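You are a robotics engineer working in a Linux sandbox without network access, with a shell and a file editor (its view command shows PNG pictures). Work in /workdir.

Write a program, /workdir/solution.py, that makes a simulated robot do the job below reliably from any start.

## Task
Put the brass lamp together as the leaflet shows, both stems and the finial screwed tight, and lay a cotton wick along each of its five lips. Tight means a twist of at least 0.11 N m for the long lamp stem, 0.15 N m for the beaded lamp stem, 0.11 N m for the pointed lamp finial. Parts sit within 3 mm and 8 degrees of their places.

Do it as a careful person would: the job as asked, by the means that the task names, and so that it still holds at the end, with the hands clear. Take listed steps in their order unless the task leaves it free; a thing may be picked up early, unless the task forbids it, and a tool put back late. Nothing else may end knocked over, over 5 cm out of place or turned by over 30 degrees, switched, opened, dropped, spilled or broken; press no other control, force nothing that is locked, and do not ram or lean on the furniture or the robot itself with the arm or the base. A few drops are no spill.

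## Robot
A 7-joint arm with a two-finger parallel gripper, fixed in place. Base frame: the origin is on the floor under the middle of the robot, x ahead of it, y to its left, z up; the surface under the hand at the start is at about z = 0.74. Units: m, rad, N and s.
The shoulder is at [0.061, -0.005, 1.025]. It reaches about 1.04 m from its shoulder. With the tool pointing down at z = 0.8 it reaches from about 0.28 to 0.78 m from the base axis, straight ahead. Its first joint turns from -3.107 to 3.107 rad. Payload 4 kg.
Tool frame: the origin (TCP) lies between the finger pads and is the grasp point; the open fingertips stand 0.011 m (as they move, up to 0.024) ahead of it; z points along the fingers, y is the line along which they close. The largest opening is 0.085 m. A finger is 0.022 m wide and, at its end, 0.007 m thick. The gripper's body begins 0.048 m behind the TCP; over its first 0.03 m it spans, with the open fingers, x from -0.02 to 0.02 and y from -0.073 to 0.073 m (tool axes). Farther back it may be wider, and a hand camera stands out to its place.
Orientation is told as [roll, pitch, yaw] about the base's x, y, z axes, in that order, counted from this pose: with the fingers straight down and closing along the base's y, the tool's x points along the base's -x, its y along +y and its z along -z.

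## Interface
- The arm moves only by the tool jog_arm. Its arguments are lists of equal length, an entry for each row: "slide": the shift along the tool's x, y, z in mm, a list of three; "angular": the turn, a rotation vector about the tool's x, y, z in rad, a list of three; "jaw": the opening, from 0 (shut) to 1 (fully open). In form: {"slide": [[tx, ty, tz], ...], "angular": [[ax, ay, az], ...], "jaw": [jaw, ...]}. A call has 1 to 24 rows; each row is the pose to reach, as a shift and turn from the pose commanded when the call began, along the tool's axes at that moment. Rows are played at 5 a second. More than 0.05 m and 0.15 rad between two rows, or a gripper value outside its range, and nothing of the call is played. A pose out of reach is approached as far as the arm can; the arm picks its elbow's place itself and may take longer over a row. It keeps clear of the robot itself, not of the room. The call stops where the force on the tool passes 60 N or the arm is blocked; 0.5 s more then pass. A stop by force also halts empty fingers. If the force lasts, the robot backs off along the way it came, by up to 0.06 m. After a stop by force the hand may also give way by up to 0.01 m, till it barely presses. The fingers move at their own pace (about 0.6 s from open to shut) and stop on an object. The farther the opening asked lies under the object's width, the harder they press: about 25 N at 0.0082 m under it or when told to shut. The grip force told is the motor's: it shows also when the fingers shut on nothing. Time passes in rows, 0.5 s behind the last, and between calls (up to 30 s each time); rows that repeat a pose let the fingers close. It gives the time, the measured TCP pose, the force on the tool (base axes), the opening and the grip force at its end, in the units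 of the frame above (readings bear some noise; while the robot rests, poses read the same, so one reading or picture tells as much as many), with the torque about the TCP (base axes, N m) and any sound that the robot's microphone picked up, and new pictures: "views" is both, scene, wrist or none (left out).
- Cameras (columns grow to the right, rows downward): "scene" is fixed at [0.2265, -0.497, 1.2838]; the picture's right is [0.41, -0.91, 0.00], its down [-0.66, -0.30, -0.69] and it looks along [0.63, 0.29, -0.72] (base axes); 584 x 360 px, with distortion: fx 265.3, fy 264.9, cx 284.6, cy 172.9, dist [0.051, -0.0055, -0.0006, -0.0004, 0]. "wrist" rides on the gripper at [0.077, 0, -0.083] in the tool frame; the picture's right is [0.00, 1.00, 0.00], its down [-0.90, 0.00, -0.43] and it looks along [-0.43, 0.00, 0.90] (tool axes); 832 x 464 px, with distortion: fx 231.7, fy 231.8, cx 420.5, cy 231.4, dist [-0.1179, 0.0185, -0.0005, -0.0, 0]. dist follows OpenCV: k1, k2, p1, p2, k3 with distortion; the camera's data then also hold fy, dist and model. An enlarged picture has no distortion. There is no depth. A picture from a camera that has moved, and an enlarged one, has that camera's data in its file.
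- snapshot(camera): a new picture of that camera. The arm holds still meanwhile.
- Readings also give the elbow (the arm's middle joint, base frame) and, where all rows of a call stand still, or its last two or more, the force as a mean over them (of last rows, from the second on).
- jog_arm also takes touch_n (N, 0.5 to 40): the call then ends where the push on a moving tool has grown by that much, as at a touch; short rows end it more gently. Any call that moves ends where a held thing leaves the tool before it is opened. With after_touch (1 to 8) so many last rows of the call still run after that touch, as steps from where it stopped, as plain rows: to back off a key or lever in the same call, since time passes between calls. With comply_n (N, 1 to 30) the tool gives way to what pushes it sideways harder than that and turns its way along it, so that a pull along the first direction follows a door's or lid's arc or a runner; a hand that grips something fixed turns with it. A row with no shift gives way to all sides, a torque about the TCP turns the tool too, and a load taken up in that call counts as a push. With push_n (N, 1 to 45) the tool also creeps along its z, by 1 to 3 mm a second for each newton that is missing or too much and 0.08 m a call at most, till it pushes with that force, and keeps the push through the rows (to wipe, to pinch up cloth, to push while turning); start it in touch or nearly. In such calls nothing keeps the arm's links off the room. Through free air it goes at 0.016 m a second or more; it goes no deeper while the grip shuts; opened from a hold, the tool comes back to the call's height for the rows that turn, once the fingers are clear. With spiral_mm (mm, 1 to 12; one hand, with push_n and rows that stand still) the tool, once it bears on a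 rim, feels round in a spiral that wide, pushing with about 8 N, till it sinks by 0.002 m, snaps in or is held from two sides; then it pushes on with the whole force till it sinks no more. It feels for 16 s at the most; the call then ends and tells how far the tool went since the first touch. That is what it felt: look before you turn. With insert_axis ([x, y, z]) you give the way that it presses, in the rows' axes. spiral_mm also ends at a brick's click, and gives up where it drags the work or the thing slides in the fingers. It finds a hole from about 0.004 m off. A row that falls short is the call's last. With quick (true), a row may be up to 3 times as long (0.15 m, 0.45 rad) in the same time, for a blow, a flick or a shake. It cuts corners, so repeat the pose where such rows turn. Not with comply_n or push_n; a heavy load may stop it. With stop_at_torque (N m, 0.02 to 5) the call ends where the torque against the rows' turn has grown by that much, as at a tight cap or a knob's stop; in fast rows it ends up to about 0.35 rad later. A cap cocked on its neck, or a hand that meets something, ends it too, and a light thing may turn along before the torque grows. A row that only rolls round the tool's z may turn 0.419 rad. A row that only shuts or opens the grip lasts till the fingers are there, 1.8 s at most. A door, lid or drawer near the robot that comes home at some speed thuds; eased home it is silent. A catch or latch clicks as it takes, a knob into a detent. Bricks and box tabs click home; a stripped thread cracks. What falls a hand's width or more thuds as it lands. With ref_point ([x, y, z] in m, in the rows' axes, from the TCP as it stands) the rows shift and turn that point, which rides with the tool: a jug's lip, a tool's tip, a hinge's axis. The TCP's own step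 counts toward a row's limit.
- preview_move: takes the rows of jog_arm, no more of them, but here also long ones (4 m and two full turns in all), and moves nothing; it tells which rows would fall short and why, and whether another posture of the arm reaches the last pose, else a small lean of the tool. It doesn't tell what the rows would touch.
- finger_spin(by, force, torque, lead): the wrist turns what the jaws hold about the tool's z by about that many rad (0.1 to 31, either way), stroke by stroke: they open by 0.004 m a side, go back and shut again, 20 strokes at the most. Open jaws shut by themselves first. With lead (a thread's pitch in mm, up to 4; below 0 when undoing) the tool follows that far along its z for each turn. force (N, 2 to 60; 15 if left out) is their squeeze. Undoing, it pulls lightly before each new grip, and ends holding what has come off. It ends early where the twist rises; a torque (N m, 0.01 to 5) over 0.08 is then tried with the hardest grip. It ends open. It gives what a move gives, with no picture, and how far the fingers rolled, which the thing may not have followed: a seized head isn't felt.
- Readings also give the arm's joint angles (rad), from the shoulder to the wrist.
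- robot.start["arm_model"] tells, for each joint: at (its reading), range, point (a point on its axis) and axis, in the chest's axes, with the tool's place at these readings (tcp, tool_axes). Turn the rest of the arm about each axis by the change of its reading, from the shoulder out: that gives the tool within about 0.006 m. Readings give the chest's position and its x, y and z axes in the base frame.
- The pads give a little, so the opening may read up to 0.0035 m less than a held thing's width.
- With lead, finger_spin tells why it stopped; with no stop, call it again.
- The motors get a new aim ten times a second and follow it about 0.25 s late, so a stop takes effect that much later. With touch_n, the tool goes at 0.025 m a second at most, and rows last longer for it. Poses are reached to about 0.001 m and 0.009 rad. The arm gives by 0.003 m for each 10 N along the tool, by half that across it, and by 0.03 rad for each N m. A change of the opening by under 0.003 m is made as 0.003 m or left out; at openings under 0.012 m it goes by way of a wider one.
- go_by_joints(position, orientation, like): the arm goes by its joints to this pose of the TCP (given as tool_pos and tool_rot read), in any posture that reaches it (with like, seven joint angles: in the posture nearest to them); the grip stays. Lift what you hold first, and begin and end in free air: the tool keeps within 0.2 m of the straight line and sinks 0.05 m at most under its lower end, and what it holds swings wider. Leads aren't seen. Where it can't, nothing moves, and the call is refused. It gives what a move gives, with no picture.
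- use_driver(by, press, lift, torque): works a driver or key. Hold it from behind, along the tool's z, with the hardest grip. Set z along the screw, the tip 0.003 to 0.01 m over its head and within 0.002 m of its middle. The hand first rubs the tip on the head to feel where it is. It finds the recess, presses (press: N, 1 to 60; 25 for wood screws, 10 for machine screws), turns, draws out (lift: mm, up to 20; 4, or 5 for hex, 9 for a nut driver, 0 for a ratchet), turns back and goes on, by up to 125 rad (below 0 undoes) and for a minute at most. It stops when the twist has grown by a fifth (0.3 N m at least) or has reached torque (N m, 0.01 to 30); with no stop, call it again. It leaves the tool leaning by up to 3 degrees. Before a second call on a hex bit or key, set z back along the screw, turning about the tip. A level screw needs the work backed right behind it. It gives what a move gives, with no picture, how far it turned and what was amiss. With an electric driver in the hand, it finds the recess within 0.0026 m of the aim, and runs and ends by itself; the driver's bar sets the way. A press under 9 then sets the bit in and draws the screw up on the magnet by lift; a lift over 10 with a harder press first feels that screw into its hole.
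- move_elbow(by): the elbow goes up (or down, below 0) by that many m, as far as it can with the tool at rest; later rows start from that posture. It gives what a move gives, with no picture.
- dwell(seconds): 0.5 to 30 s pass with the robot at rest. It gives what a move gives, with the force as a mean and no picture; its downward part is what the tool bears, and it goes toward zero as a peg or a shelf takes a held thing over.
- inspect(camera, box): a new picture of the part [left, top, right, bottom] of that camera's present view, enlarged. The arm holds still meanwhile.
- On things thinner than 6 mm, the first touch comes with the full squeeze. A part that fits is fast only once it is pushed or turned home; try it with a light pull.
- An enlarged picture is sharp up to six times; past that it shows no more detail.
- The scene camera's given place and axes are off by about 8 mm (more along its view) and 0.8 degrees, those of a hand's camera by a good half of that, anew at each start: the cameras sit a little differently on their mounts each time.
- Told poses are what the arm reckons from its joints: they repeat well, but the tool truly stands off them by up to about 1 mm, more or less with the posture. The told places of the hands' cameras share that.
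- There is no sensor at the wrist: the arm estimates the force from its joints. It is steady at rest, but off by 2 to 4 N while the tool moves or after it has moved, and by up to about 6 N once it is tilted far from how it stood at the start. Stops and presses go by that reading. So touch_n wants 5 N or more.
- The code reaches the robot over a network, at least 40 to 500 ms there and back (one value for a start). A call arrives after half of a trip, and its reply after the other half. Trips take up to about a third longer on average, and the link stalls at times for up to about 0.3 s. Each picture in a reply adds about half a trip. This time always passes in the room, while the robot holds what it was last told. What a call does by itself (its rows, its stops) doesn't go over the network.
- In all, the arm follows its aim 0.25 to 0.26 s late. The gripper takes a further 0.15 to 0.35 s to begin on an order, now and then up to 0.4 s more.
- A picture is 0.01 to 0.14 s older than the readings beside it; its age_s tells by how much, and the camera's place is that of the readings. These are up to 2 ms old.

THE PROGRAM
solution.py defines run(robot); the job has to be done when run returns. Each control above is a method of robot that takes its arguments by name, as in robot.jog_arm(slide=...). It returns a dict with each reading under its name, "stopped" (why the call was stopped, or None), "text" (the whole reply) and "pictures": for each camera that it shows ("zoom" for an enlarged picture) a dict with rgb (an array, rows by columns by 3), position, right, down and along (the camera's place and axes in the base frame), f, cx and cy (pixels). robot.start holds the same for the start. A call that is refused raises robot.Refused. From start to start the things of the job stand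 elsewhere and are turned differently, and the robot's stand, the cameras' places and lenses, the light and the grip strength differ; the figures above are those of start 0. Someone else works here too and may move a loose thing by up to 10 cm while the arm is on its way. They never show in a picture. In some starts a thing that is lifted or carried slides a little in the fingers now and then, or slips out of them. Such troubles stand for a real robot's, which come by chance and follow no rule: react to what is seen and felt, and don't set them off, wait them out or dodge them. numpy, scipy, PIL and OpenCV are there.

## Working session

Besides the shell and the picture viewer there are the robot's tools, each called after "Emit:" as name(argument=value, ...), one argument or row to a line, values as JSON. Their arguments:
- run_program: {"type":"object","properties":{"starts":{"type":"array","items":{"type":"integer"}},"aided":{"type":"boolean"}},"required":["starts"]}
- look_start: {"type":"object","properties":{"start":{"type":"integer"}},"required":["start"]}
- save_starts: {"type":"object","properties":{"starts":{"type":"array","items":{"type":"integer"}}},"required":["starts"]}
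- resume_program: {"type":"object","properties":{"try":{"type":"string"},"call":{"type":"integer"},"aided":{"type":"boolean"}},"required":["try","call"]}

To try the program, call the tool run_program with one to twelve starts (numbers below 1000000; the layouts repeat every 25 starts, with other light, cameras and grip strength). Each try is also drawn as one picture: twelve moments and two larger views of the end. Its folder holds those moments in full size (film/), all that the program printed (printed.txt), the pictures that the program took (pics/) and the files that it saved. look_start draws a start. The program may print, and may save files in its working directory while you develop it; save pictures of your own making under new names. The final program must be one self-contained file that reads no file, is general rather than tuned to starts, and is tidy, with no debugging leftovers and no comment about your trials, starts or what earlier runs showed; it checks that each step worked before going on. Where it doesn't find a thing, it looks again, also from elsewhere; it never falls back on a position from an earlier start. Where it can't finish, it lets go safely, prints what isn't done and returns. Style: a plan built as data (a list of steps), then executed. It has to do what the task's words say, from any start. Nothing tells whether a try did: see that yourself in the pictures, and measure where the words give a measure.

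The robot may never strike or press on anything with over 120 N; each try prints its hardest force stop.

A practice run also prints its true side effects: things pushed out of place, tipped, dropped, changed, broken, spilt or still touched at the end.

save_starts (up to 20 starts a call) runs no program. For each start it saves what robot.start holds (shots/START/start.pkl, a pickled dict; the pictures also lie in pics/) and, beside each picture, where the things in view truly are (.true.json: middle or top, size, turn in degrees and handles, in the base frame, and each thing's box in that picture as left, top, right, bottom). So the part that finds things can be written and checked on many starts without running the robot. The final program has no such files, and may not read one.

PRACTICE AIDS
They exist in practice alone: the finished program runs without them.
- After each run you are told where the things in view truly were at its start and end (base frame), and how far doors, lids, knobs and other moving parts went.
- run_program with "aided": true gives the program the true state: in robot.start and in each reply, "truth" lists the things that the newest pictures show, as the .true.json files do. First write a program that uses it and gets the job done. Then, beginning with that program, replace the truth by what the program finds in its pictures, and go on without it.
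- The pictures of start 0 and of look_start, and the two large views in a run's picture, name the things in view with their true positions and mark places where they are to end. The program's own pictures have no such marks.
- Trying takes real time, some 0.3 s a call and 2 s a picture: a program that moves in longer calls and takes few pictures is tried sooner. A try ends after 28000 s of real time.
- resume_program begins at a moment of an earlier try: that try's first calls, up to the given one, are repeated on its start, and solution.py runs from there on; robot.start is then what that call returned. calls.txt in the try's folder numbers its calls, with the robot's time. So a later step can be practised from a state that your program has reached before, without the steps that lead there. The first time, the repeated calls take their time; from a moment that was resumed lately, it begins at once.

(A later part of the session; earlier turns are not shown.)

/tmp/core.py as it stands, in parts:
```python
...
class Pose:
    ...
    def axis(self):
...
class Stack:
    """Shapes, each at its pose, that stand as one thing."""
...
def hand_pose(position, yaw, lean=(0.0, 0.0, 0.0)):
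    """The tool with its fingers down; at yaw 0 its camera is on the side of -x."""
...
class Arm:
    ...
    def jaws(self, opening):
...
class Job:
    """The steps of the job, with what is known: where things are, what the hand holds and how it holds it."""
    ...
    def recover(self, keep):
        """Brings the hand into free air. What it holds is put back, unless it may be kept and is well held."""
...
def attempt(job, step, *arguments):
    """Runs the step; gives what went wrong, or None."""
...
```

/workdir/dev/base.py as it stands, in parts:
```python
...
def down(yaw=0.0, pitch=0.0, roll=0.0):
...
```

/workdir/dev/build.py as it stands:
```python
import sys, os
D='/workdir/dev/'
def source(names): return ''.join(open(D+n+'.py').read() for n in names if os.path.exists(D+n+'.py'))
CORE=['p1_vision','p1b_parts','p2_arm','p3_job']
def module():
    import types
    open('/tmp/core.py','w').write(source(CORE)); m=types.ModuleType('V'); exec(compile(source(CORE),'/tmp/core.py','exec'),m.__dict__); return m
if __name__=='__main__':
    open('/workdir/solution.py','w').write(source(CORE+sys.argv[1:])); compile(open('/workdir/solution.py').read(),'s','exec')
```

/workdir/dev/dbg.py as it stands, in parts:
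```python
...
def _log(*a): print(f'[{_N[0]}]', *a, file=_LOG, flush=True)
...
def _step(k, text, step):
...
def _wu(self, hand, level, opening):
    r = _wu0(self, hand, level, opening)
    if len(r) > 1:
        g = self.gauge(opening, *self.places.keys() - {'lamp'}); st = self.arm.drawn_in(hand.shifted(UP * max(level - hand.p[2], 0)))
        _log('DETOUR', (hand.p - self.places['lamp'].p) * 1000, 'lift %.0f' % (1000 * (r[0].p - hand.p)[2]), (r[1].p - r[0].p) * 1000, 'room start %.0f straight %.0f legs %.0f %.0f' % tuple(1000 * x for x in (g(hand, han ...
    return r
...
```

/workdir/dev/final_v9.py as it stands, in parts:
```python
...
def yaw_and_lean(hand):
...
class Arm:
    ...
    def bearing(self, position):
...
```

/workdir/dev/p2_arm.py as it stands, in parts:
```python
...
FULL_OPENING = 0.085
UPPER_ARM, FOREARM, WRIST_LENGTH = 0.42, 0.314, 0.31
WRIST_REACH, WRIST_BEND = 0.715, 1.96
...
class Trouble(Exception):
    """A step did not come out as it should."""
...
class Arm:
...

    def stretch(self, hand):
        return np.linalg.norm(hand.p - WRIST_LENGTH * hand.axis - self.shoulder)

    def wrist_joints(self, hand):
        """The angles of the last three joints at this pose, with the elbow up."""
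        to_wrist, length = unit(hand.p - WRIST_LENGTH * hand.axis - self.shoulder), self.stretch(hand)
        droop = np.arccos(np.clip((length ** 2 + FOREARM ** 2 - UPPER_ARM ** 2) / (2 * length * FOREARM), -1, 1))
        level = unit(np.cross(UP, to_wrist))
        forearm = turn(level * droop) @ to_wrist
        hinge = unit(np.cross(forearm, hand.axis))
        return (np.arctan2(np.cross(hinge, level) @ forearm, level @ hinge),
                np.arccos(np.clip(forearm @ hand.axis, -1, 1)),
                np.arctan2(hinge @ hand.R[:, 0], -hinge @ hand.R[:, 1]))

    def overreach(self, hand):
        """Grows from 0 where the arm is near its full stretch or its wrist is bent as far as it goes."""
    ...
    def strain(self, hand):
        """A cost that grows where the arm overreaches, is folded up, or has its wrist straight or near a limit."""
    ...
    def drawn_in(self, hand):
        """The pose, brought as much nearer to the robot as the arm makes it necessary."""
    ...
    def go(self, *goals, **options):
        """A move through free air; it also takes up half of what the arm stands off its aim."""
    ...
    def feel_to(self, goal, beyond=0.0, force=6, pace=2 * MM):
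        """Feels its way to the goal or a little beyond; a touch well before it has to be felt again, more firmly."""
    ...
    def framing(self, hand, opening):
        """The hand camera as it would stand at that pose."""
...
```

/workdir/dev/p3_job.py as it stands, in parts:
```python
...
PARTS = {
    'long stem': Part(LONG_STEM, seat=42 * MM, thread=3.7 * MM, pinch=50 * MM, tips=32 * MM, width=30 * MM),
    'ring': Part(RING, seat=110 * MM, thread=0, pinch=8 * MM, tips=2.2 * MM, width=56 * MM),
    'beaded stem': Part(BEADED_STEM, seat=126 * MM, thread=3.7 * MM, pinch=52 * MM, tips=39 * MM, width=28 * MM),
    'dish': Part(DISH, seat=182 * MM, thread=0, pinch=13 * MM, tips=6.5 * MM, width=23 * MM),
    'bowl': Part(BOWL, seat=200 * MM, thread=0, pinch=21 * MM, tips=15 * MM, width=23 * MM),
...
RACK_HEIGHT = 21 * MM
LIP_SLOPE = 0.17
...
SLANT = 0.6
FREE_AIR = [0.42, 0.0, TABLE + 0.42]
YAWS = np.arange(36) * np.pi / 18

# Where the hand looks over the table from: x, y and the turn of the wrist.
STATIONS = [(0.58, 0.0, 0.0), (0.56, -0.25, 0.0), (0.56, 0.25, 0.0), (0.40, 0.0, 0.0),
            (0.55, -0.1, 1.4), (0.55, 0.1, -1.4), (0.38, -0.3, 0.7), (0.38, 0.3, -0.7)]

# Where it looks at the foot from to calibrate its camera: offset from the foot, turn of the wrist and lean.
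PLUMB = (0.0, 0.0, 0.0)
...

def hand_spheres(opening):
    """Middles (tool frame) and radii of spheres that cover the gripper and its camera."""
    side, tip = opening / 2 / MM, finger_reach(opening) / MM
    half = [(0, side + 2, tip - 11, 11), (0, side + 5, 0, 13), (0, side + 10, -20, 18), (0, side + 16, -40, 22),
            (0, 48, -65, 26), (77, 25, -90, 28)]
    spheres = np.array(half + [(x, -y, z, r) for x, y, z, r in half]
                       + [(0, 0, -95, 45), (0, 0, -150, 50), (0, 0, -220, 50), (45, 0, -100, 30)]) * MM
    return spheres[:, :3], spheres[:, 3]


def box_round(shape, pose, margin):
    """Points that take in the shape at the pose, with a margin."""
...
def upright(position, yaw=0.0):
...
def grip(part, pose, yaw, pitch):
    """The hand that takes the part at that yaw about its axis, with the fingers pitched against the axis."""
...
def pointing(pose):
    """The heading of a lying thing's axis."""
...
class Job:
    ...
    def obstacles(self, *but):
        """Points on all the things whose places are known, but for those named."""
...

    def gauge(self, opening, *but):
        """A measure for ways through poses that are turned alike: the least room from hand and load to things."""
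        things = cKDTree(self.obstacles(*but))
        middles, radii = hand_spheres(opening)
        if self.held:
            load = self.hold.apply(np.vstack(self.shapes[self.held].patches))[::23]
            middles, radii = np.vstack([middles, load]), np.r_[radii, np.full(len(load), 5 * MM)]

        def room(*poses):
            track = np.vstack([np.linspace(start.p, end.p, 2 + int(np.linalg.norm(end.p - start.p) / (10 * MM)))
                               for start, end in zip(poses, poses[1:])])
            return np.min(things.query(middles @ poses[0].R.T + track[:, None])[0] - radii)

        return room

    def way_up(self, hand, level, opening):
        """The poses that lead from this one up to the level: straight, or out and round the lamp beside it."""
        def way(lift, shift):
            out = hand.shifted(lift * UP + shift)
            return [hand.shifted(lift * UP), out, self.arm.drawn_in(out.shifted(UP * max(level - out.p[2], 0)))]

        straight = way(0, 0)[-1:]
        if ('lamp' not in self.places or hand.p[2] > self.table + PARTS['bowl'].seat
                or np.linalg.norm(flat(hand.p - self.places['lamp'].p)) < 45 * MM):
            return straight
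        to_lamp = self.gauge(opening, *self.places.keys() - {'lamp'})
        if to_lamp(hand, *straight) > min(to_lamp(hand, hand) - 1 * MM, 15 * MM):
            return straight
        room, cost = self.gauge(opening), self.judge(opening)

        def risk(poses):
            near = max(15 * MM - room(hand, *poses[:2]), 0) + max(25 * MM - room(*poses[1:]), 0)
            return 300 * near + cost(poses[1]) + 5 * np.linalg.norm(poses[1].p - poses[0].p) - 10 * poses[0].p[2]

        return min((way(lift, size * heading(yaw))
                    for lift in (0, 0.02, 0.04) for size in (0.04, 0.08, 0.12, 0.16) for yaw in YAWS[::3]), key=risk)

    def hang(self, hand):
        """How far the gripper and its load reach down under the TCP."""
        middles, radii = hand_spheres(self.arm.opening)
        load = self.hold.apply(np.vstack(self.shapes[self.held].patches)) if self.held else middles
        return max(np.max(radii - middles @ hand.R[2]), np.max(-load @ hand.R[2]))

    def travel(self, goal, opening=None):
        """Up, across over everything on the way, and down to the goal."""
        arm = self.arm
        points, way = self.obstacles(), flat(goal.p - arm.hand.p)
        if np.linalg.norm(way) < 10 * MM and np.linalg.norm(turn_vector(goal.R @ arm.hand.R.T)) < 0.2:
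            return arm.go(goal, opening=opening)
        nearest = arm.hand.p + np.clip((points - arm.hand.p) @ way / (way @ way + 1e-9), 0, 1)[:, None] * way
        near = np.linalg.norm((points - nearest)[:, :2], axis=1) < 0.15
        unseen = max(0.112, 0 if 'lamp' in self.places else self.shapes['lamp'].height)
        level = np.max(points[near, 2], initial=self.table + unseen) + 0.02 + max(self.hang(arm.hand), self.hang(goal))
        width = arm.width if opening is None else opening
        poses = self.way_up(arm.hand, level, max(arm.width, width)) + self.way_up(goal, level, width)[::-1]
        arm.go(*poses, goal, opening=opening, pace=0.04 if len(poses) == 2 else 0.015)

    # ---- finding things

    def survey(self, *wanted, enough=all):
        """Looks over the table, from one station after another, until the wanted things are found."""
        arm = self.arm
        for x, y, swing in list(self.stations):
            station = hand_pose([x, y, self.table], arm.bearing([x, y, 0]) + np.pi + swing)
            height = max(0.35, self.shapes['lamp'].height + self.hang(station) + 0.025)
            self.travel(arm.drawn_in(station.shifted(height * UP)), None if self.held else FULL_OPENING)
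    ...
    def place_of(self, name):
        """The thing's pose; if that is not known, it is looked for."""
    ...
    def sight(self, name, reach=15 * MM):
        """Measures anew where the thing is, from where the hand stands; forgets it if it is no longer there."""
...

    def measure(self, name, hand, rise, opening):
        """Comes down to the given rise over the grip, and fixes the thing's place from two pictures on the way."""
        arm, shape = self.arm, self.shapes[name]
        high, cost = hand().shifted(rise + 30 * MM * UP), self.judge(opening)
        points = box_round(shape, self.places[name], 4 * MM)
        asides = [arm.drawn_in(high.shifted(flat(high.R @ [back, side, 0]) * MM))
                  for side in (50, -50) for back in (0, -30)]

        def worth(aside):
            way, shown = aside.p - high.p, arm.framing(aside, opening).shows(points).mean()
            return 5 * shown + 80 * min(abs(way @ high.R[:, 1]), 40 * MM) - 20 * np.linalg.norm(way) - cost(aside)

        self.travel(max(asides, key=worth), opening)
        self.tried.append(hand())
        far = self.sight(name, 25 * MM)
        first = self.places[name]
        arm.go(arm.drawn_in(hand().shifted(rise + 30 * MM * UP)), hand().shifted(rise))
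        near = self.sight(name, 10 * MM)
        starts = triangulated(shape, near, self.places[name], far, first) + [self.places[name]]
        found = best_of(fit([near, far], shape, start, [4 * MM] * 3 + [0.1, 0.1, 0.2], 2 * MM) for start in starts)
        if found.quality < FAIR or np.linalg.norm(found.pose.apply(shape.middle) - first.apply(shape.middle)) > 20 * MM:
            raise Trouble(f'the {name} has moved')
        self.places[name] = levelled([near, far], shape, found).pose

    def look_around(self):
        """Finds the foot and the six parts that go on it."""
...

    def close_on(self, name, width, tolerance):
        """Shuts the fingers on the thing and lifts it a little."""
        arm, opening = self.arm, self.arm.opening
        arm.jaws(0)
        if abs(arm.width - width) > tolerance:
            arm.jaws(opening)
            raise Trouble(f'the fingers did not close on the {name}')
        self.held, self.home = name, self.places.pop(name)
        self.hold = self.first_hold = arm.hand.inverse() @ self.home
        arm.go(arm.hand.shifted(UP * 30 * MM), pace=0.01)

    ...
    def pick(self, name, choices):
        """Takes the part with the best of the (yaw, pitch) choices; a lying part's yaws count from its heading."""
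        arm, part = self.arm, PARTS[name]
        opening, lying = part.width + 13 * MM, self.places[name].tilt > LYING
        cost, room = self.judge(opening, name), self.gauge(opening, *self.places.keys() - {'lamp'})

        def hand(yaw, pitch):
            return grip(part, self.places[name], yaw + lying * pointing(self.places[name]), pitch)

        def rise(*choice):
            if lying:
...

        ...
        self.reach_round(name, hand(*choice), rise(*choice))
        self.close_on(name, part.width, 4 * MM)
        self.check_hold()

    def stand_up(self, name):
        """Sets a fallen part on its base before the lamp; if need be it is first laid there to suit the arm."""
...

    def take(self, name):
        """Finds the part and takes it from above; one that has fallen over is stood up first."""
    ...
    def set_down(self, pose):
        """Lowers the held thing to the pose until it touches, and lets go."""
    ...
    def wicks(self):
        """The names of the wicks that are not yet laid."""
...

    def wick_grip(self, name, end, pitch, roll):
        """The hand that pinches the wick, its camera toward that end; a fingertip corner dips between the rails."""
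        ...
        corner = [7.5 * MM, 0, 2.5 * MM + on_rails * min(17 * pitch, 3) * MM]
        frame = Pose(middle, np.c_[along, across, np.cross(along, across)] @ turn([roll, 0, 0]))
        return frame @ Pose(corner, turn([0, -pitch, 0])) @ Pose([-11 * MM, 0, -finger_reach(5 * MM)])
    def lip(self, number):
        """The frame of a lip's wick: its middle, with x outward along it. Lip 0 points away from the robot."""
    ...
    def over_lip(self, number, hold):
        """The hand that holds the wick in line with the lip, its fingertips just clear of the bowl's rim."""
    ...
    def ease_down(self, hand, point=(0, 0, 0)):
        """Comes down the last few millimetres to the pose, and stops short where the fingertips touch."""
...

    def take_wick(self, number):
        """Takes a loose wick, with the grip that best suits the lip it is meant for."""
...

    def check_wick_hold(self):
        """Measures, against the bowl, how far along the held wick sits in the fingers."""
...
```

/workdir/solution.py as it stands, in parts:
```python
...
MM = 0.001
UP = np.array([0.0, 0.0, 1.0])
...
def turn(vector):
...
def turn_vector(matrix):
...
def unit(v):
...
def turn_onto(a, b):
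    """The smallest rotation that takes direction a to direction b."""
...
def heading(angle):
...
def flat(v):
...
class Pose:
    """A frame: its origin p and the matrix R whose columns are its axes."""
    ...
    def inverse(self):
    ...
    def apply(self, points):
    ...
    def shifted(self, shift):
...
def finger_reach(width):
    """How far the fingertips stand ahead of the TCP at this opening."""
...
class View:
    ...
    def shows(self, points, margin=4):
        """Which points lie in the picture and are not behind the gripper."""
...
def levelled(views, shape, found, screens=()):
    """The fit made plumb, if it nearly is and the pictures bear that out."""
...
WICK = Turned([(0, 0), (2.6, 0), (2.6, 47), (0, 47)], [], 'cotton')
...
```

```bash
cd /workdir; cp dev/p3_job.py dev/p3_job_v10a.py; cp dev/p2_arm.py dev/p2_arm_v9.py; python3 - <<'E'
import re
def sub(s, a, b):
    assert s.count(a) == 1, (s.count(a), a)
    return s.replace(a, b)
def between(s, a, b, new):
    i = s.index(a); j = s.index(b, i)
    return s[:i] + new + s[j:]
p = open('dev/p2_arm.py').read()
p = between(p, "    def stretch(self, hand):", "        return (np.arctan2(np.cross(hinge, level)", '''    def stretch(self, hand):
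        return np.linalg.norm(hand.apply(WRIST) - self.shoulder)

    def forearm(self, hand):
        """The directions of the forearm and of the elbow's hinge at this pose, with the elbow up."""
        to_wrist, length = unit(hand.apply(WRIST) - self.shoulder), self.stretch(hand)
        droop = np.arccos(np.clip((length ** 2 + FOREARM ** 2 - UPPER_ARM ** 2) / (2 * length * FOREARM), -1, 1))
        level = unit(np.cross(UP, to_wrist))
        return turn(level * droop) @ to_wrist, level

    def wrist_joints(self, hand):
        """The angles of the last three joints at this pose, with the elbow up."""
        forearm, level = self.forearm(hand)
        hinge = unit(np.cross(forearm, hand.axis))
''')
p = sub(p, "UPPER_ARM, FOREARM, WRIST_LENGTH = 0.42, 0.314, 0.31", "UPPER_ARM, FOREARM, WRIST = 0.42, 0.314, (0, 0, -0.31)")
open('dev/p2_arm.py', 'w').write(p)

s = open('dev/p3_job.py').read()
s = between(s, "def hand_spheres(opening):", "    return spheres[:, :3], spheres[:, 3]", '''def hand_spheres(opening):
    """Middles (tool frame) and radii of spheres that cover the fingers, the boxes beside them and the wrist."""
    side, tip = opening / 2 / MM, finger_reach(opening) / MM
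    half = [(0, side + 3, tip - 7, 7), (0, side + 5, 0, 13), (0, side + 10, -20, 18), (0, side + 16, -40, 22),
            (0, 48, -65, 26), (50, 28, -148, 30), (25, 15, -170, 44)]
    boxes = [(84, 0, -97, 27), (55, 0, -112, 21), (50, 0, -148, 28), (-40, 0, -93, 28), (-40, 0, -110, 28)]
    wrist = [(0, 0, -z, min(35 + z / 11, 58)) for z in range(100, 320, 30)]
    spheres = np.array(half + [(x, -y, z, r) for x, y, z, r in half] + boxes + wrist) * MM
''')
s = between(s, "    def gauge(self, opening, *but):", "    def hang(self, hand):", '''    def gauge(self, opening):
        """A measure for a way through poses: the least room between the lamp and the hand, its load or the forearm."""
        def section(points):
            return np.stack([np.linalg.norm(points[..., :2], axis=-1), points[..., 2]], axis=-1)

        foot, profile = self.place_of('lamp').p, cKDTree(section(np.vstack(self.shapes['lamp'].patches)))
        middles, radii = hand_spheres(opening)
        load = self.hold.apply(np.vstack(self.shapes[self.held].patches))[::23] if self.held else np.empty((0, 3))
        along = np.linspace(0.04, FOREARM, 8)
        middles, radii = np.vstack([middles, load]), np.r_[radii, [3 * MM] * len(load), [52 * MM] * len(along)]

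        def spheres(hand):
            return np.vstack([hand.apply(middles), hand.apply(WRIST) - np.outer(along, self.arm.forearm(hand)[0])])

        def room(*poses):
            stages = [spheres(hand) - foot for hand in poses]
            track = np.vstack([np.linspace(start, end, 2 + int(np.abs(end - start).max() / (5 * MM)))
                               for start, end in zip(stages, stages[1:])])
            return np.min(profile.query(section(track))[0] - radii)

        return room

    def way_up(self, hand, level, opening):
        """The poses that lead from this one up to the level: straight, or first out from under the lamp's bowl."""
        def way(lift, shift):
            out = hand.shifted(lift * UP + shift)
            return [hand.shifted(lift * UP), out, self.arm.drawn_in(out.shifted(UP * max(level - out.p[2], 0)))]

        straight = way(0, 0)[-1:]
        if ('lamp' not in self.places or hand.p[2] > self.table + PARTS['bowl'].seat
                or np.linalg.norm(flat(hand.p - self.places['lamp'].p)) < 30 * MM):
            return straight
        room, cost = self.gauge(opening), self.judge(opening)
        if room(hand, *straight) > min(room(hand, hand) - 1 * MM, 15 * MM):
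            return straight

        def risk(poses):
            lifted, out, _ = poses
            near = max(15 * MM - room(hand, lifted, out), 0) + max(20 * MM - room(*poses[1:]), 0)
            return (300 * near + max(cost(out), cost(out.shifted((lifted.p - out.p) / 2)))
                    + 5 * np.linalg.norm(out.p - lifted.p) - 10 * lifted.p[2])

        return min((way(lift, size * heading(yaw))
                    for lift in (0, 0.02, 0.04) for size in (0.04, 0.08, 0.12, 0.16) for yaw in YAWS[::3]), key=risk)

    def need_room(self, opening, *poses):
        if self.gauge(opening)(*poses) < 0:
            raise Trouble('the lamp is in the way')

''')
s = between(s, "    def travel(self, goal, opening=None):", "    # ---- finding things", '''    def travel(self, goal, opening=None):
        """Up, across over everything on the way, and down to the goal."""
        arm, width = self.arm, opening or self.arm.width
        points, way = self.obstacles(), flat(goal.p - arm.hand.p)
        nearest = arm.hand.p + np.clip((points - arm.hand.p) @ way / (way @ way + 1e-9), 0, 1)[:, None] * way
        near = np.linalg.norm((points - nearest)[:, :2], axis=1) < 0.15
        unseen = max(0.112, 0 if 'lamp' in self.places else self.shapes['lamp'].height)
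        level = np.max(points[near, 2], initial=self.table + unseen) + 0.02 + max(self.hang(arm.hand), self.hang(goal))
        poses = self.way_up(arm.hand, level, max(arm.width, width)) + self.way_up(goal, level, width)[::-1]
        if len(poses) > 2:
            arm.go(*poses, goal, opening=opening, pace=0.015)
        elif np.linalg.norm(way) < 10 * MM and np.linalg.norm(turn_vector(goal.R @ arm.hand.R.T)) < 0.2:
            arm.go(goal, opening=opening)
        else:
            arm.go(*poses, goal, opening=opening)

''')
s = between(s, "    def measure(self, name, hand, rise, opening):", "        near = self.sight(name, 10 * MM)", '''    def measure(self, name, hand, rise, opening):
        """Comes down to the given rise over the grip, and fixes the thing's place from two pictures on the way."""
        arm, shape = self.arm, self.shapes[name]
        high, cost, room = hand().shifted(rise + 30 * MM * UP), self.judge(opening), self.gauge(opening)
        points = box_round(shape, self.places[name], 4 * MM)
        asides = [arm.drawn_in(high.shifted(flat(high.R @ [back, side, 0]) * MM))
                  for side in (50, -50) for back in (0, -30, 30)]

        def worth(aside):
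            way, shown = aside.p - high.p, arm.framing(aside, opening).shows(points).mean()
            return (5 * shown + 80 * min(abs(way @ high.R[:, 1]), 40 * MM) - 20 * np.linalg.norm(way) - cost(aside)
                    - 300 * max(15 * MM - room(aside, high), 0))

        aside, level = max(asides, key=worth), self.table + self.shapes['lamp'].height + 40 * MM
        self.tried.append(hand())
        self.need_room(opening, aside, *self.way_up(aside, level, opening))
        self.travel(aside, opening)
        far = self.sight(name, 25 * MM)
        first, way = self.places[name], [arm.drawn_in(hand().shifted(rise + 30 * MM * UP)), hand().shifted(rise)]
        self.need_room(opening, arm.hand, *way)
        arm.go(*way)
''')
s = sub(s, """        self.places[name] = levelled([near, far], shape, found).pose
""", """        self.places[name] = levelled([near, far], shape, found).pose
        self.need_room(opening, arm.hand, hand().shifted(rise), hand())
""")
s = sub(s, "self.gauge(opening, *self.places.keys() - {'lamp'})\n\n        def hand(yaw, pitch):", "self.gauge(opening)\n\n        def hand(yaw, pitch):")
s = between(s, "    def stand_up(self, name):", "    def take(self, name):", '''    def spot_for(self, pose, cost_there=lambda there: 0):
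        """The pose, turned and brought to a free spot before the lamp where the held thing is best put down."""
        shape, lamp = self.shapes[self.held], self.place_of('lamp').p
        cost, things = self.judge(self.arm.width + 13 * MM), cKDTree(self.obstacles()[:, :2])

        def resting(x, y, yaw):
            turned = upright([0, 0, 0], yaw) @ pose
            lowest = turned.apply(np.vstack(shape.patches))[:, 2].min()
            return turned.shifted([x, lamp[1] + y, self.table - lowest] - flat(turned.apply(shape.middle)))

        def awkwardness(there):
            crowding = max(0.1 - things.query(there.apply(shape.middle)[:2])[0], 0)
            return cost(there @ self.hold.inverse()) + 50 * crowding + cost_there(there)

        return min(itertools.starmap(resting, itertools.product((0.39, 0.43), (-0.1, 0, 0.1), YAWS)), key=awkwardness)

    def stand_up(self, name):
        """Sets a fallen part on its base before the lamp; if need be it is first laid there to suit the arm."""
        part = PARTS[name]
        cost = self.judge(part.width + 13 * MM, name)

        def slanted(pose):
            return cost(grip(part, pose, pointing(pose), -SLANT))

        if slanted(self.places[name]) > 1.5:
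            self.pick(name, [(yaw, side * np.pi / 2 + lean)
                             for yaw, side in ((0, -1), (np.pi, 1)) for lean in np.arange(-4, 5) * 0.1])
            self.set_down(self.spot_for(self.home, slanted))
        self.pick(name, [(0, -SLANT)])
        self.set_down(self.spot_for(Pose([0, 0, 0])))

''')
s = between(s, "    def wick_grip(self, name, end, pitch, roll):", "        frame = Pose(middle, np.c_[along", '''    def wick_grip(self, name, end, pitch, roll, skew):
        """The hand that pinches the wick, its camera toward that end; a fingertip corner dips between the rails."""
        pose = self.places[name]
        along, middle = turn(skew * UP) @ pose.axis * end, pose.apply(WICK.middle)
        across = unit(np.cross(along, UP))
        on_rails = abs(middle[2] - self.table - RACK_HEIGHT) < 3 * MM and abs(along[2]) < 0.1
        corner = np.array([1 + 6.5 * np.cos(skew), 0, 2.5 + on_rails * min(17 * pitch, 3)]) * MM
''')
s = between(s, "    def take_wick(self, number):", "    def check_wick_hold(self):", '''    def pinch_wick(self, number):
        """Takes a loose wick with the best grip for which there is room; tells whether that grip suits the lip."""
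        arm = self.arm
        if not any(name in self.places for name in self.wicks()):
            self.survey(*self.wicks(), enough=any)
        loose = [name for name in self.wicks() if name in self.places]
        judge, gauges = self.judge(16 * MM, *loose), {skew: self.gauge(width) for skew, width in WICK_OPENINGS.items()}

        def misfit(name, end, pitch, roll, skew):
            hold = self.wick_grip(name, end, pitch, roll, skew).inverse() @ self.places[name]
            laying = self.over_lip(number, hold).shifted(20 * MM * UP)
            return min(arm.strain(laying) + abs(pitch - LIP_SLOPE) + 20 * abs(skew), UNSUITED)

        def cost(choice):
            name, _, _, roll, skew = choice
            hand, room = self.wick_grip(*choice), gauges[skew]
            low, high = hand.shifted(28 * MM * UP), hand.shifted(58 * MM * UP)
            if room(hand, high) < 0.5 * MM or arm.overreach(low) > 5:
                return np.inf
            return (judge(hand) + 100 * max(30 * MM - room(low, high), 0) + misfit(*choice) + 4 * abs(roll)
                    + 0.3 * abs(skew) - 10 * np.linalg.norm(flat(self.places[name].p)))

        leans = [(roll, 0) for roll in np.arange(-4, 5) * 0.04] + [(0, skew) for skew in WICK_OPENINGS if skew]
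        choices = itertools.product(loose, (1, -1), np.arange(0.1, 0.56, 0.07), leans)
        choice = min(((*choice, *lean) for *choice, lean in choices), key=cost)
        if cost(choice) == np.inf:
            self.places = {name: pose for name, pose in self.places.items() if name not in loose}
            self.stations.rotate(-1)
            raise Trouble('the fingers cannot get at the wick')
        name, end, pitch, roll, skew = choice
        outward, suits = self.places[name].axis * end, misfit(*choice) < UNSUITED

        def hand():
            return self.wick_grip(name, np.sign(self.places[name].axis @ outward), pitch, roll, skew)

        self.measure(name, hand, 28 * MM * UP, WICK_OPENINGS[skew])
        if not arm.feel_to(hand().shifted(7 * MM * UP), pace=5 * MM):
            raise Trouble('something is in the way to the wick')
        self.ease_down(hand())
        self.close_on(name, 3 * MM, 8 * MM if suits else WICK.height + 3 * MM)
        return suits

    def take_wick(self, number):
        """Takes a loose wick for the lip; one that lies awkwardly is first moved to a free spot."""
        if not self.pinch_wick(number):
            name = self.held
            self.set_down(self.spot_for(self.home))
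            del self.places[name]
            if not self.pinch_wick(number):
                raise Trouble('no grip on the wick suits the lip')
        centred = turn_onto(self.hold.axis, unit(self.hold.axis * [1, 0, 1])) @ self.hold.R
        self.hold = Pose(self.hold.apply(WICK.middle) * [1, 0, 1] - centred @ WICK.middle, centred)

''')
s = sub(s, "def close_on(self, name, width, tolerance):", "def close_on(self, name, least, most):")
s = sub(s, '"""Shuts the fingers on the thing and lifts it a little."""', '"""Shuts the fingers on the thing, which has to stop them between these openings, and lifts it a little."""')
s = sub(s, "if abs(arm.width - width) > tolerance:", "if not least <= arm.width <= most:")
s = sub(s, "self.close_on(name, part.width, 4 * MM)", "self.close_on(name, part.width - 4 * MM, part.width + 4 * MM)")
s = sub(s, "YAWS = np.arange(36) * np.pi / 18\n", """YAWS = np.arange(36) * np.pi / 18

# The opening of the fingers by their skew against a wick. Only a grip without skew can lay it in a lip; UNSUITED is
# the cost of a grip that only serves to move it.
WICK_OPENINGS = {0: 16 * MM, 0.6: 30 * MM, -0.6: 30 * MM, np.pi / 2: 58 * MM}
UNSUITED = 4.0
""")
open('dev/p3_job.py', 'w').write(s)
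d = open('dev/dbg.py').read()
d = d.replace("g = self.gauge(opening, *self.places.keys() - {'lamp'})", "g = self.gauge(opening)")
open('dev/dbg.py', 'w').write(d)
E
grep -n "WRIST_LENGTH" dev/p*.py dev/dbg.py | grep -v _v; python3 dev/build.py; awk 'length>120' solution.py; cp dev/final_v9.py solution.py; ls shots | tr '\n' ' '; cat dev/fartest.py | head -30; cat dev/mkresume.py | cut -c1-250
```

```text
0 1 10 11 2 3 4 5 6 7 8 9 _over0 = Job.over_lip
def _over(self, number, hold):
    return _over0(self, number, hold).shifted(flat(self.lip(number).R @ [4.0, 0, 0]) * MM)
Job.over_lip = _over
_pe0 = Job.push_end
def _pe(self, number, opening, start, goal):
    _log('PUSH', number, opening, np.array(start) * 1000, np.array(goal) * 1000); _pe0(self, number, opening, start, goal); _log('   lean', yaw_and_lean(self.arm.hand)[1])
Job.push_end = _pe
def _st(job):
    for n, side in zip((1, 4, 0), (1, -1, 1)):
        lies = job.in_lip(n)
        for rep in range(2):
            if lies is None: break
            y = lies.apply(WICK.height * UP)[1]; x = LIP_TIP[0]
            _log('SHIFT away', n, side); job.push_end(n, 12 * MM, (x, y), (x, side * (3.1 + 3.0) * MM)); lies = job.in_lip(n)
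            if lies is None: break
            _log('SHIFT back', n); job.nudge_wick(n, lies); lies = job.in_lip(n); side = -side
    job.nudges.clear()
PLAN = PLAN[:-1] + [('c', _step(20, 'c', _st), ())] + PLAN[-1:]
ATTEMPTS = 3
import sys, pickle, base64, zlib
run, k = sys.argv[1], int(sys.argv[2])
st = pickle.load(open(f'/workdir/runs/{run}/state{k}.pkl', 'rb')); st['start']['pictures'].pop('scene', None)
w = st['start']['pictures']['wrist']; w['rgb'] = w['rgb'][::8, ::8].repeat(8, 0).repeat(8, 1)
print('call', st['call'])
open('/workdir/dev/resume.py', 'w').write(f'''
import base64 as _b64, zlib as _zl
_ST = _pickle.loads(_zl.decompress(_b64.b64decode({base64.b64encode(zlib.compress(pickle.dumps(st)))!r})))
PLAN = PLAN[{k}:]; _N[0] = _ST['call']; _init0 = Job.__init__
def _init(self, robot):
    now = robot.start; robot.start = _ST['start']; _init0(self, robot); a = self.arm
    a.note(now if 'tool_pos' in now else robot.dwell(seconds=0.5)); a.aim, a.opening = a.hand, min(a.width, FULL_OPENING); a.mount = Pose(*_ST['mount']); self.table = _ST['table']; self.back = _ST['back']; self.laid = _ST.get('laid', {{}})
    self.shapes = {{k: Stack([(globals()[s], Pose(p, R)) for s, p, R in v]) if isinstance(v, list) else globals()[v] for k, v in _ST['shapes'].items()}}
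    self.places = {{k: Pose(*v) for k, v in _ST['places'].items()}}
Job.__init__ = _init
''')
```

```bash
cd /workdir; nproc; cat > dev/wsim.py <<'E'
import sys, pickle, time, numpy as np, itertools, types
sys.path.insert(0, '/workdir/dev'); import build; V = build.module(); MM, UP = V.MM, V.UP
ST = pickle.load(open('/workdir/runs/057_start78/state10.pkl', 'rb'))
class Done(Exception): pass
def job_at(lamp):
    robot = types.SimpleNamespace(start=ST['start']); j = V.Job(robot); j.table = ST['table']; j.back = lamp[0] + 0.14
    j.shapes = {k: V.Stack([(getattr(V, s), V.Pose(p, R)) for s, p, R in v]) if isinstance(v, list) else getattr(V, v) for k, v in ST['shapes'].items()}
    j.places = {'lamp': V.Pose([*lamp, j.table], ST['places']['lamp'][1])}
    return j
def trial(args):
    lamp, r, a, h, number = args
    j = job_at(lamp); mid = j.places['lamp'].p + r * V.heading(a) + 2.6 * MM * UP; ax = V.heading(a + h)
    ends = [np.linalg.norm((mid + s * 0.0235 * ax - j.places['lamp'].p)[:2]) for s in np.linspace(-1, 1, 21)]
    if min(ends) < 0.0655: return args, None
    j.back = max(j.back, mid[0] + 0.018)
    R = V.turn_onto(UP, ax); j.places['wick 1'] = V.Pose(mid - R @ V.WICK.middle, R); out = {}
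    def travel(goal, opening): out['aside'] = goal; raise Done
    m0 = j.measure
    def measure(name, hand, rise, opening):
        out['hand'], out['opening'] = hand(), opening; m0(name, hand, rise, opening)
    j.travel, j.measure = travel, measure
    try: j.pinch_wick(number)
    except V.Trouble as e: return args, str(e)
    except Done: pass
    hand, o = out['hand'], out['opening']; g = j.gauge(o); level = j.table + 0.335
    up = hand.shifted(0.03 * UP); w = j.way_up(up, level, o); wa = j.way_up(out['aside'], level, o)
    hold = hand.inverse() @ j.places['wick 1']; lay = j.over_lip(number, hold).shifted(0.02 * UP)
    suits = o < 0.02 and j.arm.strain(lay) < 3.6
    leaf = min(np.min(j.back + V.LEAFLET_LEAN * (s[:, 2] - j.table) - s[:, 0] - V.hand_spheres(o)[1]) for s in (p.apply(V.hand_spheres(o)[0]) for p in [hand, out['aside'], *w, *wa]))
    return args, dict(suits=suits, o=o * 1000, lean=np.arccos(-hand.axis[2]), grip=g(hand, hand.shifted(0.058 * UP)) * 1000, out=g(up, *w) * 1000, aside=g(out['aside'], *wa) * 1000, across=g(out['aside'], hand.shifted(0.058 * UP)) * 1000, leaf=leaf * 1000, strain=max(j.arm.strain(p) for p in [hand, out['aside'], *w, *wa]), n=(len(w), len(wa)))
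if __name__ == '__main__':
    from multiprocessing import Pool
    lamp = tuple(map(float, sys.argv[1:3])); rs = [0.067, 0.075, 0.085, 0.095, 0.11, 0.13, 0.16]; As = np.arange(0, 181, 30); Hs = [0, 45, 90, 135]
    T = [(lamp, r, np.radians(a), np.radians(h), int(sys.argv[3])) for a in As for r in rs for h in Hs]
    t = time.time(); res = Pool().map(trial, T); print('time', time.time() - t); pickle.dump(res, open('/tmp/wsim.pkl', 'wb'))
    it = iter(res); print('    ' + ''.join(f'r={r * 1000:<6.0f}' for r in rs))
    for a in As:
        print(f'{a:3d} ', end='')
        for r in rs:
            for h in Hs:
                _, o = next(it); print('.' if o is None else ('X' if 'cannot' in o else 'x') if isinstance(o, str) else 'D' if o['suits'] else {16: 'm', 30: 's', 58: 'e'}[round(o['o'])], end='')
            print('    ', end='')
        print()
    G = [(a, o) for a, o in res if isinstance(o, dict)]
    for key, sign in (('grip', 1), ('out', 1), ('aside', 1), ('across', 1), ('leaf', 1), ('strain', -1)):
        print(key, [(round(a[1] * 1000), round(np.degrees(a[2])), round(np.degrees(a[3])), round(float(o[key]), 1)) for a, o in sorted(G, key=lambda e: sign * e[1][key])[:6]])
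E
OMP_NUM_THREADS=1 OPENBLAS_NUM_THREADS=1 python3 dev/wsim.py 0.60 -0.01 0
```

```text
2
time 104.35957193374634
    r=67    r=75    r=85    r=95    r=110   r=130   r=160   
  0 ..X.    ..m.    .DDD    eDDD    eDDD    eDDD    DDDD    
 30 ..X.    ..m.    .DDD    sDDe    eDDs    eDDs    DDDD    
 60 ..e.    ..e.    .DDD    DDDD    DDDD    DDDD    DDDD    
 90 ..e.    ..e.    .DDD    DDDD    DDDD    DDDD    DDDD    
120 ..e.    ..e.    .DDD    DDDD    DDDD    DDDD    DDDD    
150 ..e.    ..m.    .DDD    DDDD    DDDD    DDDD    DDDD    
180 ..e.    ..m.    .DDD    sDDD    eDDD    eDDD    DDDD    
grip [(95, 0, 0, 0.8), (75, 30, 90, 1.0), (75, 150, 90, 1.0), (75, 0, 90, 1.0), (75, 180, 90, 1.0), (95, 0, 90, 1.3)]
out [(95, 0, 90, 2.0), (85, 0, 90, 2.2), (85, 0, 45, 2.9), (85, 0, 135, 3.2), (95, 0, 45, 4.0), (95, 0, 135, 4.0)]
aside [(130, 0, 90, 1.0), (67, 180, 90, 5.8), (160, 0, 90, 6.1), (160, 0, 0, 8.7), (160, 30, 90, 10.1), (85, 30, 45, 10.8)]
across [(130, 0, 90, 1.0), (95, 0, 90, 1.3), (95, 0, 45, 2.0), (95, 0, 135, 2.0), (85, 30, 135, 2.0), (85, 0, 45, 2.0)]
leaf [(130, 0, 45, -36.9), (130, 0, 135, -36.9), (130, 0, 0, -31.9), (110, 0, 90, -31.3), (95, 0, 90, -31.2), (130, 0, 90, -27.4)]
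strain [(67, 180, 90, 16.2), (160, 60, 135, 3.2), (160, 0, 0, 3.2), (130, 150, 45, 3.1), (85, 150, 45, 3.0), (110, 150, 45, 3.0)]
```

```bash
cd /workdir; ls shots/0 shots/0/pics; python3 - <<'E'
import json,glob,numpy as np
for s in range(12):
    T={}
    for f in glob.glob(f'shots/{s}/pics/*.true.json'):
        J=json.load(open(f)); J=J if isinstance(J,list) else J.get('things',J)
        for t in J: T.setdefault(t['name'],[]).append(t)
    L=T['lamp leaflet'][0]; F=T['lamp foot'][0]
    if s==0: print(L)
    far=max(t['centre'][0]+t['size'][0]/2*0 for n in T for t in T[n] if 'leaflet' not in n and 'centre' in t and ('lamp' in n or 'wick' in n or 'bowl' in n or 'dish' in n))
    print(s, 'leaf', L['centre'], L['size'], L.get('turn'), 'foot', F['centre'], 'd', round(L['centre'][0]-F['centre'][0],3), 'far', far, 'leaf-far %.3f'%(L['centre'][0]-far))
E
```

```text
shots/0:
pics
start.pkl

shots/0/pics:
000_scene.json
000_scene.png
000_scene.true.json
000_wrist.json
000_wrist.png
000_wrist.true.json
{'name': 'lamp leaflet', 'centre': [0.865, -0.047, 0.873], 'size': [0.42, 0.193, 0.265], 'yaw': -91.0, 'tilt': 0, 'foot_top_z': [0.74, 1.005], 'box': [328, 293, 644, 515]}
0 leaf [0.865, -0.047, 0.873] [0.42, 0.193, 0.265] None foot [0.576, -0.059, 0.765] d 0.289 far 0.697 leaf-far 0.168Traceback (most recent call last):
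  File "<stdin>", line 7, in <module>
KeyError: 'lamp leaflet'
```

```bash
cd /workdir; python3 - <<'E'
import json,glob,numpy as np
for s in range(12):
    T={}
    for f in glob.glob(f'shots/{s}/pics/*.true.json'):
        J=json.load(open(f)); J=J if isinstance(J,list) else J.get('things',J)
        for t in J: T.setdefault(t['name'],[]).append(t)
    L=[T[n][0] for n in T if 'leaflet' in n]; F=T['lamp foot'][0]
    if not L: print(s,list(T)); continue
    L=L[0]
    far=max(t['centre'][0] for n in T for t in T[n] if 'leaflet' not in n and 'centre' in t and ('lamp' in n or 'wick' in n or 'bowl' in n or 'dish' in n))
    print(s, 'leaf', L['centre'], L['size'], L.get('yaw'), 'foot', F['centre'], 'd', round(L['centre'][0]-F['centre'][0],3), 'far', far, 'leaf-far %.3f'%(L['centre'][0]-far))
E
grep -rho "lamp leaflet middle[^;]*" runs/*/ 2>/dev/null | head
```

```text
0 leaf [0.865, -0.047, 0.873] [0.42, 0.193, 0.265] -91.0 foot [0.576, -0.059, 0.765] d 0.289 far 0.697 leaf-far 0.168
1 ['lamp foot', 'lamp ring', 'round drip dish', 'star oil bowl', 'cotton wick', 'long lamp stem', 'beaded lamp stem', 'pointed lamp finial', 'lamp stem tray', 'blue napkin']
2 ['lamp foot', 'lamp ring', 'round drip dish', 'star oil bowl', 'cotton wick', 'long lamp stem', 'beaded lamp stem', 'pointed lamp finial']
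3 ['lamp foot', 'lamp ring', 'round drip dish', 'star oil bowl', 'cotton wick', 'long lamp stem', 'beaded lamp stem', 'pointed lamp finial', 'lamp stem tray']
4 ['lamp foot', 'lamp ring', 'round drip dish', 'star oil bowl', 'cotton wick', 'long lamp stem', 'beaded lamp stem', 'pointed lamp finial', 'folded red t-shirt', 'wick board', 'folded teal t-shirt']
5 ['lamp foot', 'lamp ring', 'round drip dish', 'star oil bowl', 'cotton wick', 'long lamp stem', 'beaded lamp stem', 'pointed lamp finial', 'lamp stem tray']
6 ['lamp foot', 'lamp ring', 'round drip dish', 'star oil bowl', 'cotton wick', 'long lamp stem', 'beaded lamp stem', 'pointed lamp finial', 'lamp stem tray', 'blue napkin']
7 ['lamp foot', 'lamp ring', 'round drip dish', 'star oil bowl', 'cotton wick', 'long lamp stem', 'beaded lamp stem', 'pointed lamp finial', 'folded red t-shirt', 'wick board', 'folded teal t-shirt']
8 ['lamp foot', 'lamp ring', 'round drip dish', 'star oil bowl', 'cotton wick', 'long lamp stem', 'beaded lamp stem', 'pointed lamp finial']
9 ['lamp foot', 'lamp ring', 'round drip dish', 'star oil bowl', 'cotton wick', 'long lamp stem', 'beaded lamp stem', 'pointed lamp finial']
10 ['lamp foot', 'lamp ring', 'round drip dish', 'star oil bowl', 'cotton wick', 'long lamp stem', 'beaded lamp stem', 'pointed lamp finial', 'lamp stem tray', 'blue napkin']
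11 ['lamp foot', 'lamp ring', 'round drip dish', 'star oil bowl', 'cotton wick', 'long lamp stem', 'beaded lamp stem', 'pointed lamp finial', 'wick board']
```

Emit:
save_starts(
  starts=[12,13,14,15,16,17,18,19,20,21,22,23,24],
)

```text
shots/12: start.pkl, pics/000_scene.true.json, pics/000_wrist.true.json
shots/13: start.pkl, pics/000_scene.true.json, pics/000_wrist.true.json
shots/14: start.pkl, pics/000_scene.true.json, pics/000_wrist.true.json
shots/15: start.pkl, pics/000_scene.true.json, pics/000_wrist.true.json
shots/16: start.pkl, pics/000_scene.true.json, pics/000_wrist.true.json
shots/17: start.pkl, pics/000_scene.true.json, pics/000_wrist.true.json
shots/18: start.pkl, pics/000_scene.true.json, pics/000_wrist.true.json
shots/19: start.pkl, pics/000_scene.true.json, pics/000_wrist.true.json
shots/20: start.pkl, pics/000_scene.true.json, pics/000_wrist.true.json
shots/21: start.pkl, pics/000_scene.true.json, pics/000_wrist.true.json
shots/22: start.pkl, pics/000_scene.true.json, pics/000_wrist.true.json
shots/23: start.pkl, pics/000_scene.true.json, pics/000_wrist.true.json
shots/24: start.pkl, pics/000_scene.true.json, pics/000_wrist.true.json
```

```bash
cd /workdir; cat > dev/nsim.py <<'E'
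import sys, pickle, time, json, glob, types, numpy as np
sys.path.insert(0, '/workdir/dev'); import build; V10 = build.module(); MM, UP = V10.MM, V10.UP
V9 = types.ModuleType('V9'); exec(open('/workdir/dev/final_v9.py').read(), V9.__dict__)
ST = pickle.load(open('/workdir/runs/057_start78/state10.pkl', 'rb'))
N = {'long stem': 'long lamp stem', 'ring': 'lamp ring', 'beaded stem': 'beaded lamp stem', 'dish': 'round drip dish', 'bowl': 'star oil bowl', 'finial': 'pointed lamp finial'}
class Done(Exception): pass
def play(V, s):
    T = json.load(open(f'/workdir/shots/{s}/pics/000_scene.true.json')); T = T if isinstance(T, list) else T['things']
    start = pickle.load(open(f'/workdir/shots/{s}/start.pkl', 'rb'))
    j = V.Job(types.SimpleNamespace(start=start)); by = {t['name']: t for t in T}
    j.places['lamp'] = V.Pose([*by['lamp foot']['centre'][:2], 0.74])
    for n, t in N.items(): t = by[t]; j.places[n] = V.upright([*t['centre'][:2], t['foot_top_z'][0]], 0.3)
    W = [t for t in T if t['name'] == 'cotton wick']
    j.back = max(p.p[0] + j.shapes[n].radius + 0.015 for n, p in j.places.items()); out = []; got = {}
    def travel(goal, opening=None): got['aside'] = goal; raise Done
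    m0 = j.measure
    def measure(name, hand, rise, opening): got.update(hand=hand(), name=name, o=opening); m0(name, hand, rise, opening)
    j.travel, j.measure = travel, measure
    def note():
        y, l = V.yaw_and_lean(got['hand']); ways = (len(j.way_up(got['aside'], 1.08, got['o'])), len(j.way_up(got['hand'].shifted(0.03 * UP), 1.08, got['o']))) if V is V10 else (1, 1)
        out.append((got['name'], round(np.degrees(y)), round(np.degrees(np.linalg.norm(l))), tuple(((got['aside'].p - got['hand'].p)[:2] * 1000).round()), round(got['o'] * 1000), ways)); del j.places[got['name']]
    for n in N:
        try: j.take(n)
        except Done: note()
        j.shapes['lamp'] = V.Stack(j.shapes['lamp'].members + [(j.shapes.pop(n), V.upright(V.PARTS[n].seat * UP, j.arm.bearing(j.places['lamp'].p)))])
    for k, t in enumerate(W):
        R = V.turn_onto(UP, V.heading(np.radians(t['yaw']))); j.places[f'wick {k + 1}'] = V.Pose(np.array(t['centre']) + [0, 0, 0.001] - R @ V.WICK.middle, R); j.back = max(j.back, t['centre'][0] + 0.018)
    for lip in (2, 3, 1, 4, 0)[:len(W)]:
        try: j.take_wick(lip)
        except Done:
            lay = j.over_lip(lip, got['hand'].inverse() @ j.places[got['name']]).shifted(0.02 * UP); st = j.arm.strain(lay); ov = j.arm.overreach(got['hand'].shifted(0.028 * UP)); note(); out[-1] += (round(st, 1), round(ov, 1))
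    return out
def both(s): return s, play(V9, s), play(V10, s)
if __name__ == '__main__':
    from multiprocessing import Pool
    for s, a, b in Pool().map(both, range(25)):
        d = [f'{x[0]}: {x[1:3]}>{y[0] if y[0] != x[0] else ""}{y[1:3]}' if x[:3] != y[:3] else f'{x[0]} aside' for x, y in zip(a, b) if x[:4] != y[:4]]
        print(s, len(b), 'detours', [y[0] for y in b if y[5] != (1, 1)], 'skew', [y[0] for y in b[6:] if y[4] != 16], 'lay', max(y[6] for y in b[6:]), 'over', max(y[7] for y in b[6:]), '; '.join(d))
E
OMP_NUM_THREADS=1 OPENBLAS_NUM_THREADS=1 python3 dev/nsim.py 2>&1 | cut -c1-330
```

```text
0 11 detours [] skew [] lay 0.0 over 0 ring: (140, 0)>(-150, 0); bowl: (130, 0)>(140, 0)
1 11 detours [] skew [] lay 0 over 0 ring: (-140, 0)>(-150, 0); beaded stem: (-40, 6)>(-130, 6); bowl: (-130, 0)>(150, 0)
2 7 detours [] skew [] lay 0 over 0 long stem: (-120, 3)>(-140, 3); ring: (-140, 0)>(-150, 0); beaded stem aside; bowl: (-130, 0)>(-140, 0)
3 9 detours [] skew [] lay 0 over 0 ring: (-120, 0)>(-140, 0); bowl: (-130, 0)>(-140, 0)
4 10 detours [] skew [] lay 0 over 0 long stem aside; beaded stem aside; bowl: (130, 0)>(140, 0)
5 11 detours [] skew [] lay 0 over 0 long stem: (-130, 3)>(-160, 3); ring: (-140, 0)>(-150, 0); beaded stem aside; bowl: (-130, 0)>(-140, 0)
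6 11 detours [] skew [] lay 0 over 0.5 ring: (-130, 0)>(-150, 0); beaded stem aside; bowl aside
7 10 detours [] skew [] lay 0 over 0 long stem: (-170, 0)>(-160, 0); ring: (-120, 0)>(-140, 0); beaded stem aside; bowl: (130, 0)>(140, 0)
8 7 detours [] skew [] lay 0 over 0 long stem: (140, 0)>(150, 0); ring: (140, 0)>(-150, 0); beaded stem aside; bowl: (130, 0)>(140, 0)
9 7 detours [] skew [] lay 0 over 0 long stem: (120, 0)>(140, 0); ring: (140, 0)>(-150, 0); beaded stem: (130, 0)>(-150, 0); bowl: (130, 0)>(140, 0)
10 11 detours [] skew [] lay 0 over 0 ring: (-140, 0)>(-150, 0); beaded stem: (-150, 0)>(-160, 0); bowl: (-130, 0)>(150, 0)
11 11 detours [] skew [] lay 0.0 over 0 long stem: (140, 0)>(150, 0); ring: (-140, 0)>(-150, 0); beaded stem: (180, 9)>(-160, 9); bowl: (130, 0)>(140, 0)
12 11 detours [] skew [] lay 0 over 0 ring: (-130, 0)>(-150, 0); bowl: (-130, 0)>(-140, 0)
13 9 detours [] skew [] lay 0 over 0 beaded stem aside; bowl: (-130, 0)>(-140, 0)
14 9 detours [] skew [] lay 0 over 0.3 ring: (140, 0)>(-150, 0); beaded stem aside; bowl: (160, 6)>(160, 3)
15 10 detours [] skew [] lay 0 over 0.8 long stem: (140, 0)>(-160, 0); ring: (-140, 0)>(-150, 0); beaded stem aside; bowl: (130, 0)>(140, 0)
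16 9 detours [] skew [] lay 0 over 0 long stem aside; ring: (-140, 0)>(-150, 0); beaded stem aside; bowl: (130, 0)>(140, 0)
17 11 detours [] skew [] lay 0 over 0 ring: (-130, 0)>(-150, 0); bowl: (-130, 0)>(150, 0)
18 11 detours [] skew [] lay 0 over 0 long stem: (110, 0)>(130, 0); ring: (-140, 0)>(-150, 0); beaded stem: (-120, 11)>(-140, 9); bowl: (130, 0)>(140, 0)
19 8 detours [] skew [] lay 0 over 0 long stem: (-50, 0)>(-140, 0); ring: (-130, 0)>(-140, 0); beaded stem: (-130, 0)>(-150, 0); bowl: (-130, 0)>(-140, 0)
20 11 detours [] skew [] lay 0 over 0 ring: (-130, 0)>(-150, 0); bowl: (130, 0)>(140, 0)
21 10 detours [] skew [] lay 0 over 0 long stem: (-60, 0)>(-130, 0); ring: (-140, 0)>(-150, 0); beaded stem: (-120, 6)>(-140, 6); bowl: (-130, 0)>(-140, 0)
22 8 detours [] skew [] lay 0 over 0 long stem aside; ring: (-130, 0)>(-140, 0); beaded stem aside; bowl: (-130, 0)>(-140, 0)
Traceback (most recent call last):
  File "/workdir/dev/nsim.py", line 38, in <module>
    print(s, len(b), 'detours', [y[0] for y in b if y[5] != (1, 1)], 'skew', [y[0] for y in b[6:] if y[4] != 16], 'lay', max(y[6] for y in b[6:]), 'over', max(y[7] for y in b[6:]), '; '.join(d))
                                                                                                                         ~~~^^^^^^^^^^^^^^^^^^^^^
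ValueError: max() iterable argument is empty
```

```bash
cd /workdir; cat > dev/fall.py <<'E'
_SPOTS = [(0.132, 0, 0), (0.075, 90, 90), (0.095, -30, 0), (0.07, 180, 90), (0.10, -140, 0), (0.09, 20, 70), (0.11, 180, 0), (0.085, -90, 45), (0.125, 0, 90), (0.07, -50, 90), (0.10, 130, -30), (0.05, 120, 90), (0.10, 0, 20), (0.06, -100, 0)]
_FIRST, _LAST_ = 0, 7
def _bowl_wicks(job):
    job.travel(hand_pose([0.5, job.places['lamp'].p[1], job.table + 0.4], np.pi)); r = job.robot.snapshot(camera='wrist')
    return [(t['name'][-4:], np.round(np.array(t['centre']) * 1000).astype(int).tolist()) for t in r['truth'] if (t['name'] == 'cotton wick' and 0.9 < t['centre'][2] < 1) or t['name'] in ('lamp foot', 'star oil bowl')]
def _fall(job, k):
    arm = job.arm
    if not job.wicks(): return
    if not job.held: job.take_wick(0)
    name, lamp = job.held, job.places['lamp'].p; r, a, h = _SPOTS[k]; a, h = np.radians([a, h])
    others = {n: 10 + i for i, n in enumerate(job.wicks()) if n != name}
    spot = flat(lamp) + r * heading(a); cost, g = job.judge(0.012), job.gauge(0.012)
    def at(z, turn_, lean, d):
        p = hand_pose([0, 0, 0], a + h + turn_, lean * np.cross(UP, heading(a + d)))
        return p.shifted(spot + (job.table + z) * UP - (p @ job.hold).apply(WICK.middle))
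    poses = [at(*c) for c in itertools.product((0.025, 0.045), (0, np.pi), (0, 0.2, 0.4, 0.6), (0, 0.8, -0.8, 1.57, -1.57))]
    goal = min(poses, key=lambda p: cost(p) + 300 * max(0.012 - g(p, p.shifted(0.02 * UP)), 0) + 0.3 * np.arccos(-p.axis[2]) + 10 * p.p[2])
    _log('DROP', k, (goal.p - lamp) * 1000, 'room %.0f' % (1000 * g(goal, goal)))
    job.travel(goal); arm.jaws(12 * MM); job.held = None; job.robot.dwell(seconds=1)
    for n, i in others.items(): job.laid[i] = n
    job.recover(False); res = 'FAIL'
    for n in range(6):
        t = attempt(job, Job.take_wick, 0)
        if t is None: res = f'ok{n}'; break
        _log('   retry', t); job.recover(False)
        if 'cannot get' in str(t) and n > 1: break
    _log('RESULT', k, res, _bowl_wicks(job))
    for n, i in others.items(): del job.laid[i]
    if res == 'FAIL': job.laid[30 + k] = name
_ms0 = Job.measure
def _ms(self, name, hand, rise, opening):
    y, l = yaw_and_lean(hand()); _log('GRIP', (self.places[name].apply(self.shapes[name].middle) - self.places['lamp'].p) * 1000, 'heading %.0f' % np.degrees(pointing(self.places[name])), 'yaw %.0f' % np.degrees(y), 'lean', l, 'opening %.0f' % (opening * 1000))
    _ms0(self, name, hand, rise, opening)
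Job.measure = _ms
PLAN = [(f'd{k}', _step(20 + k, f'd{k}', _fall), (k,)) for k in range(_FIRST, _LAST_)]
ATTEMPTS = 2
E
python3 dev/build.py dbg resume fall
```

```text
(no output)
```

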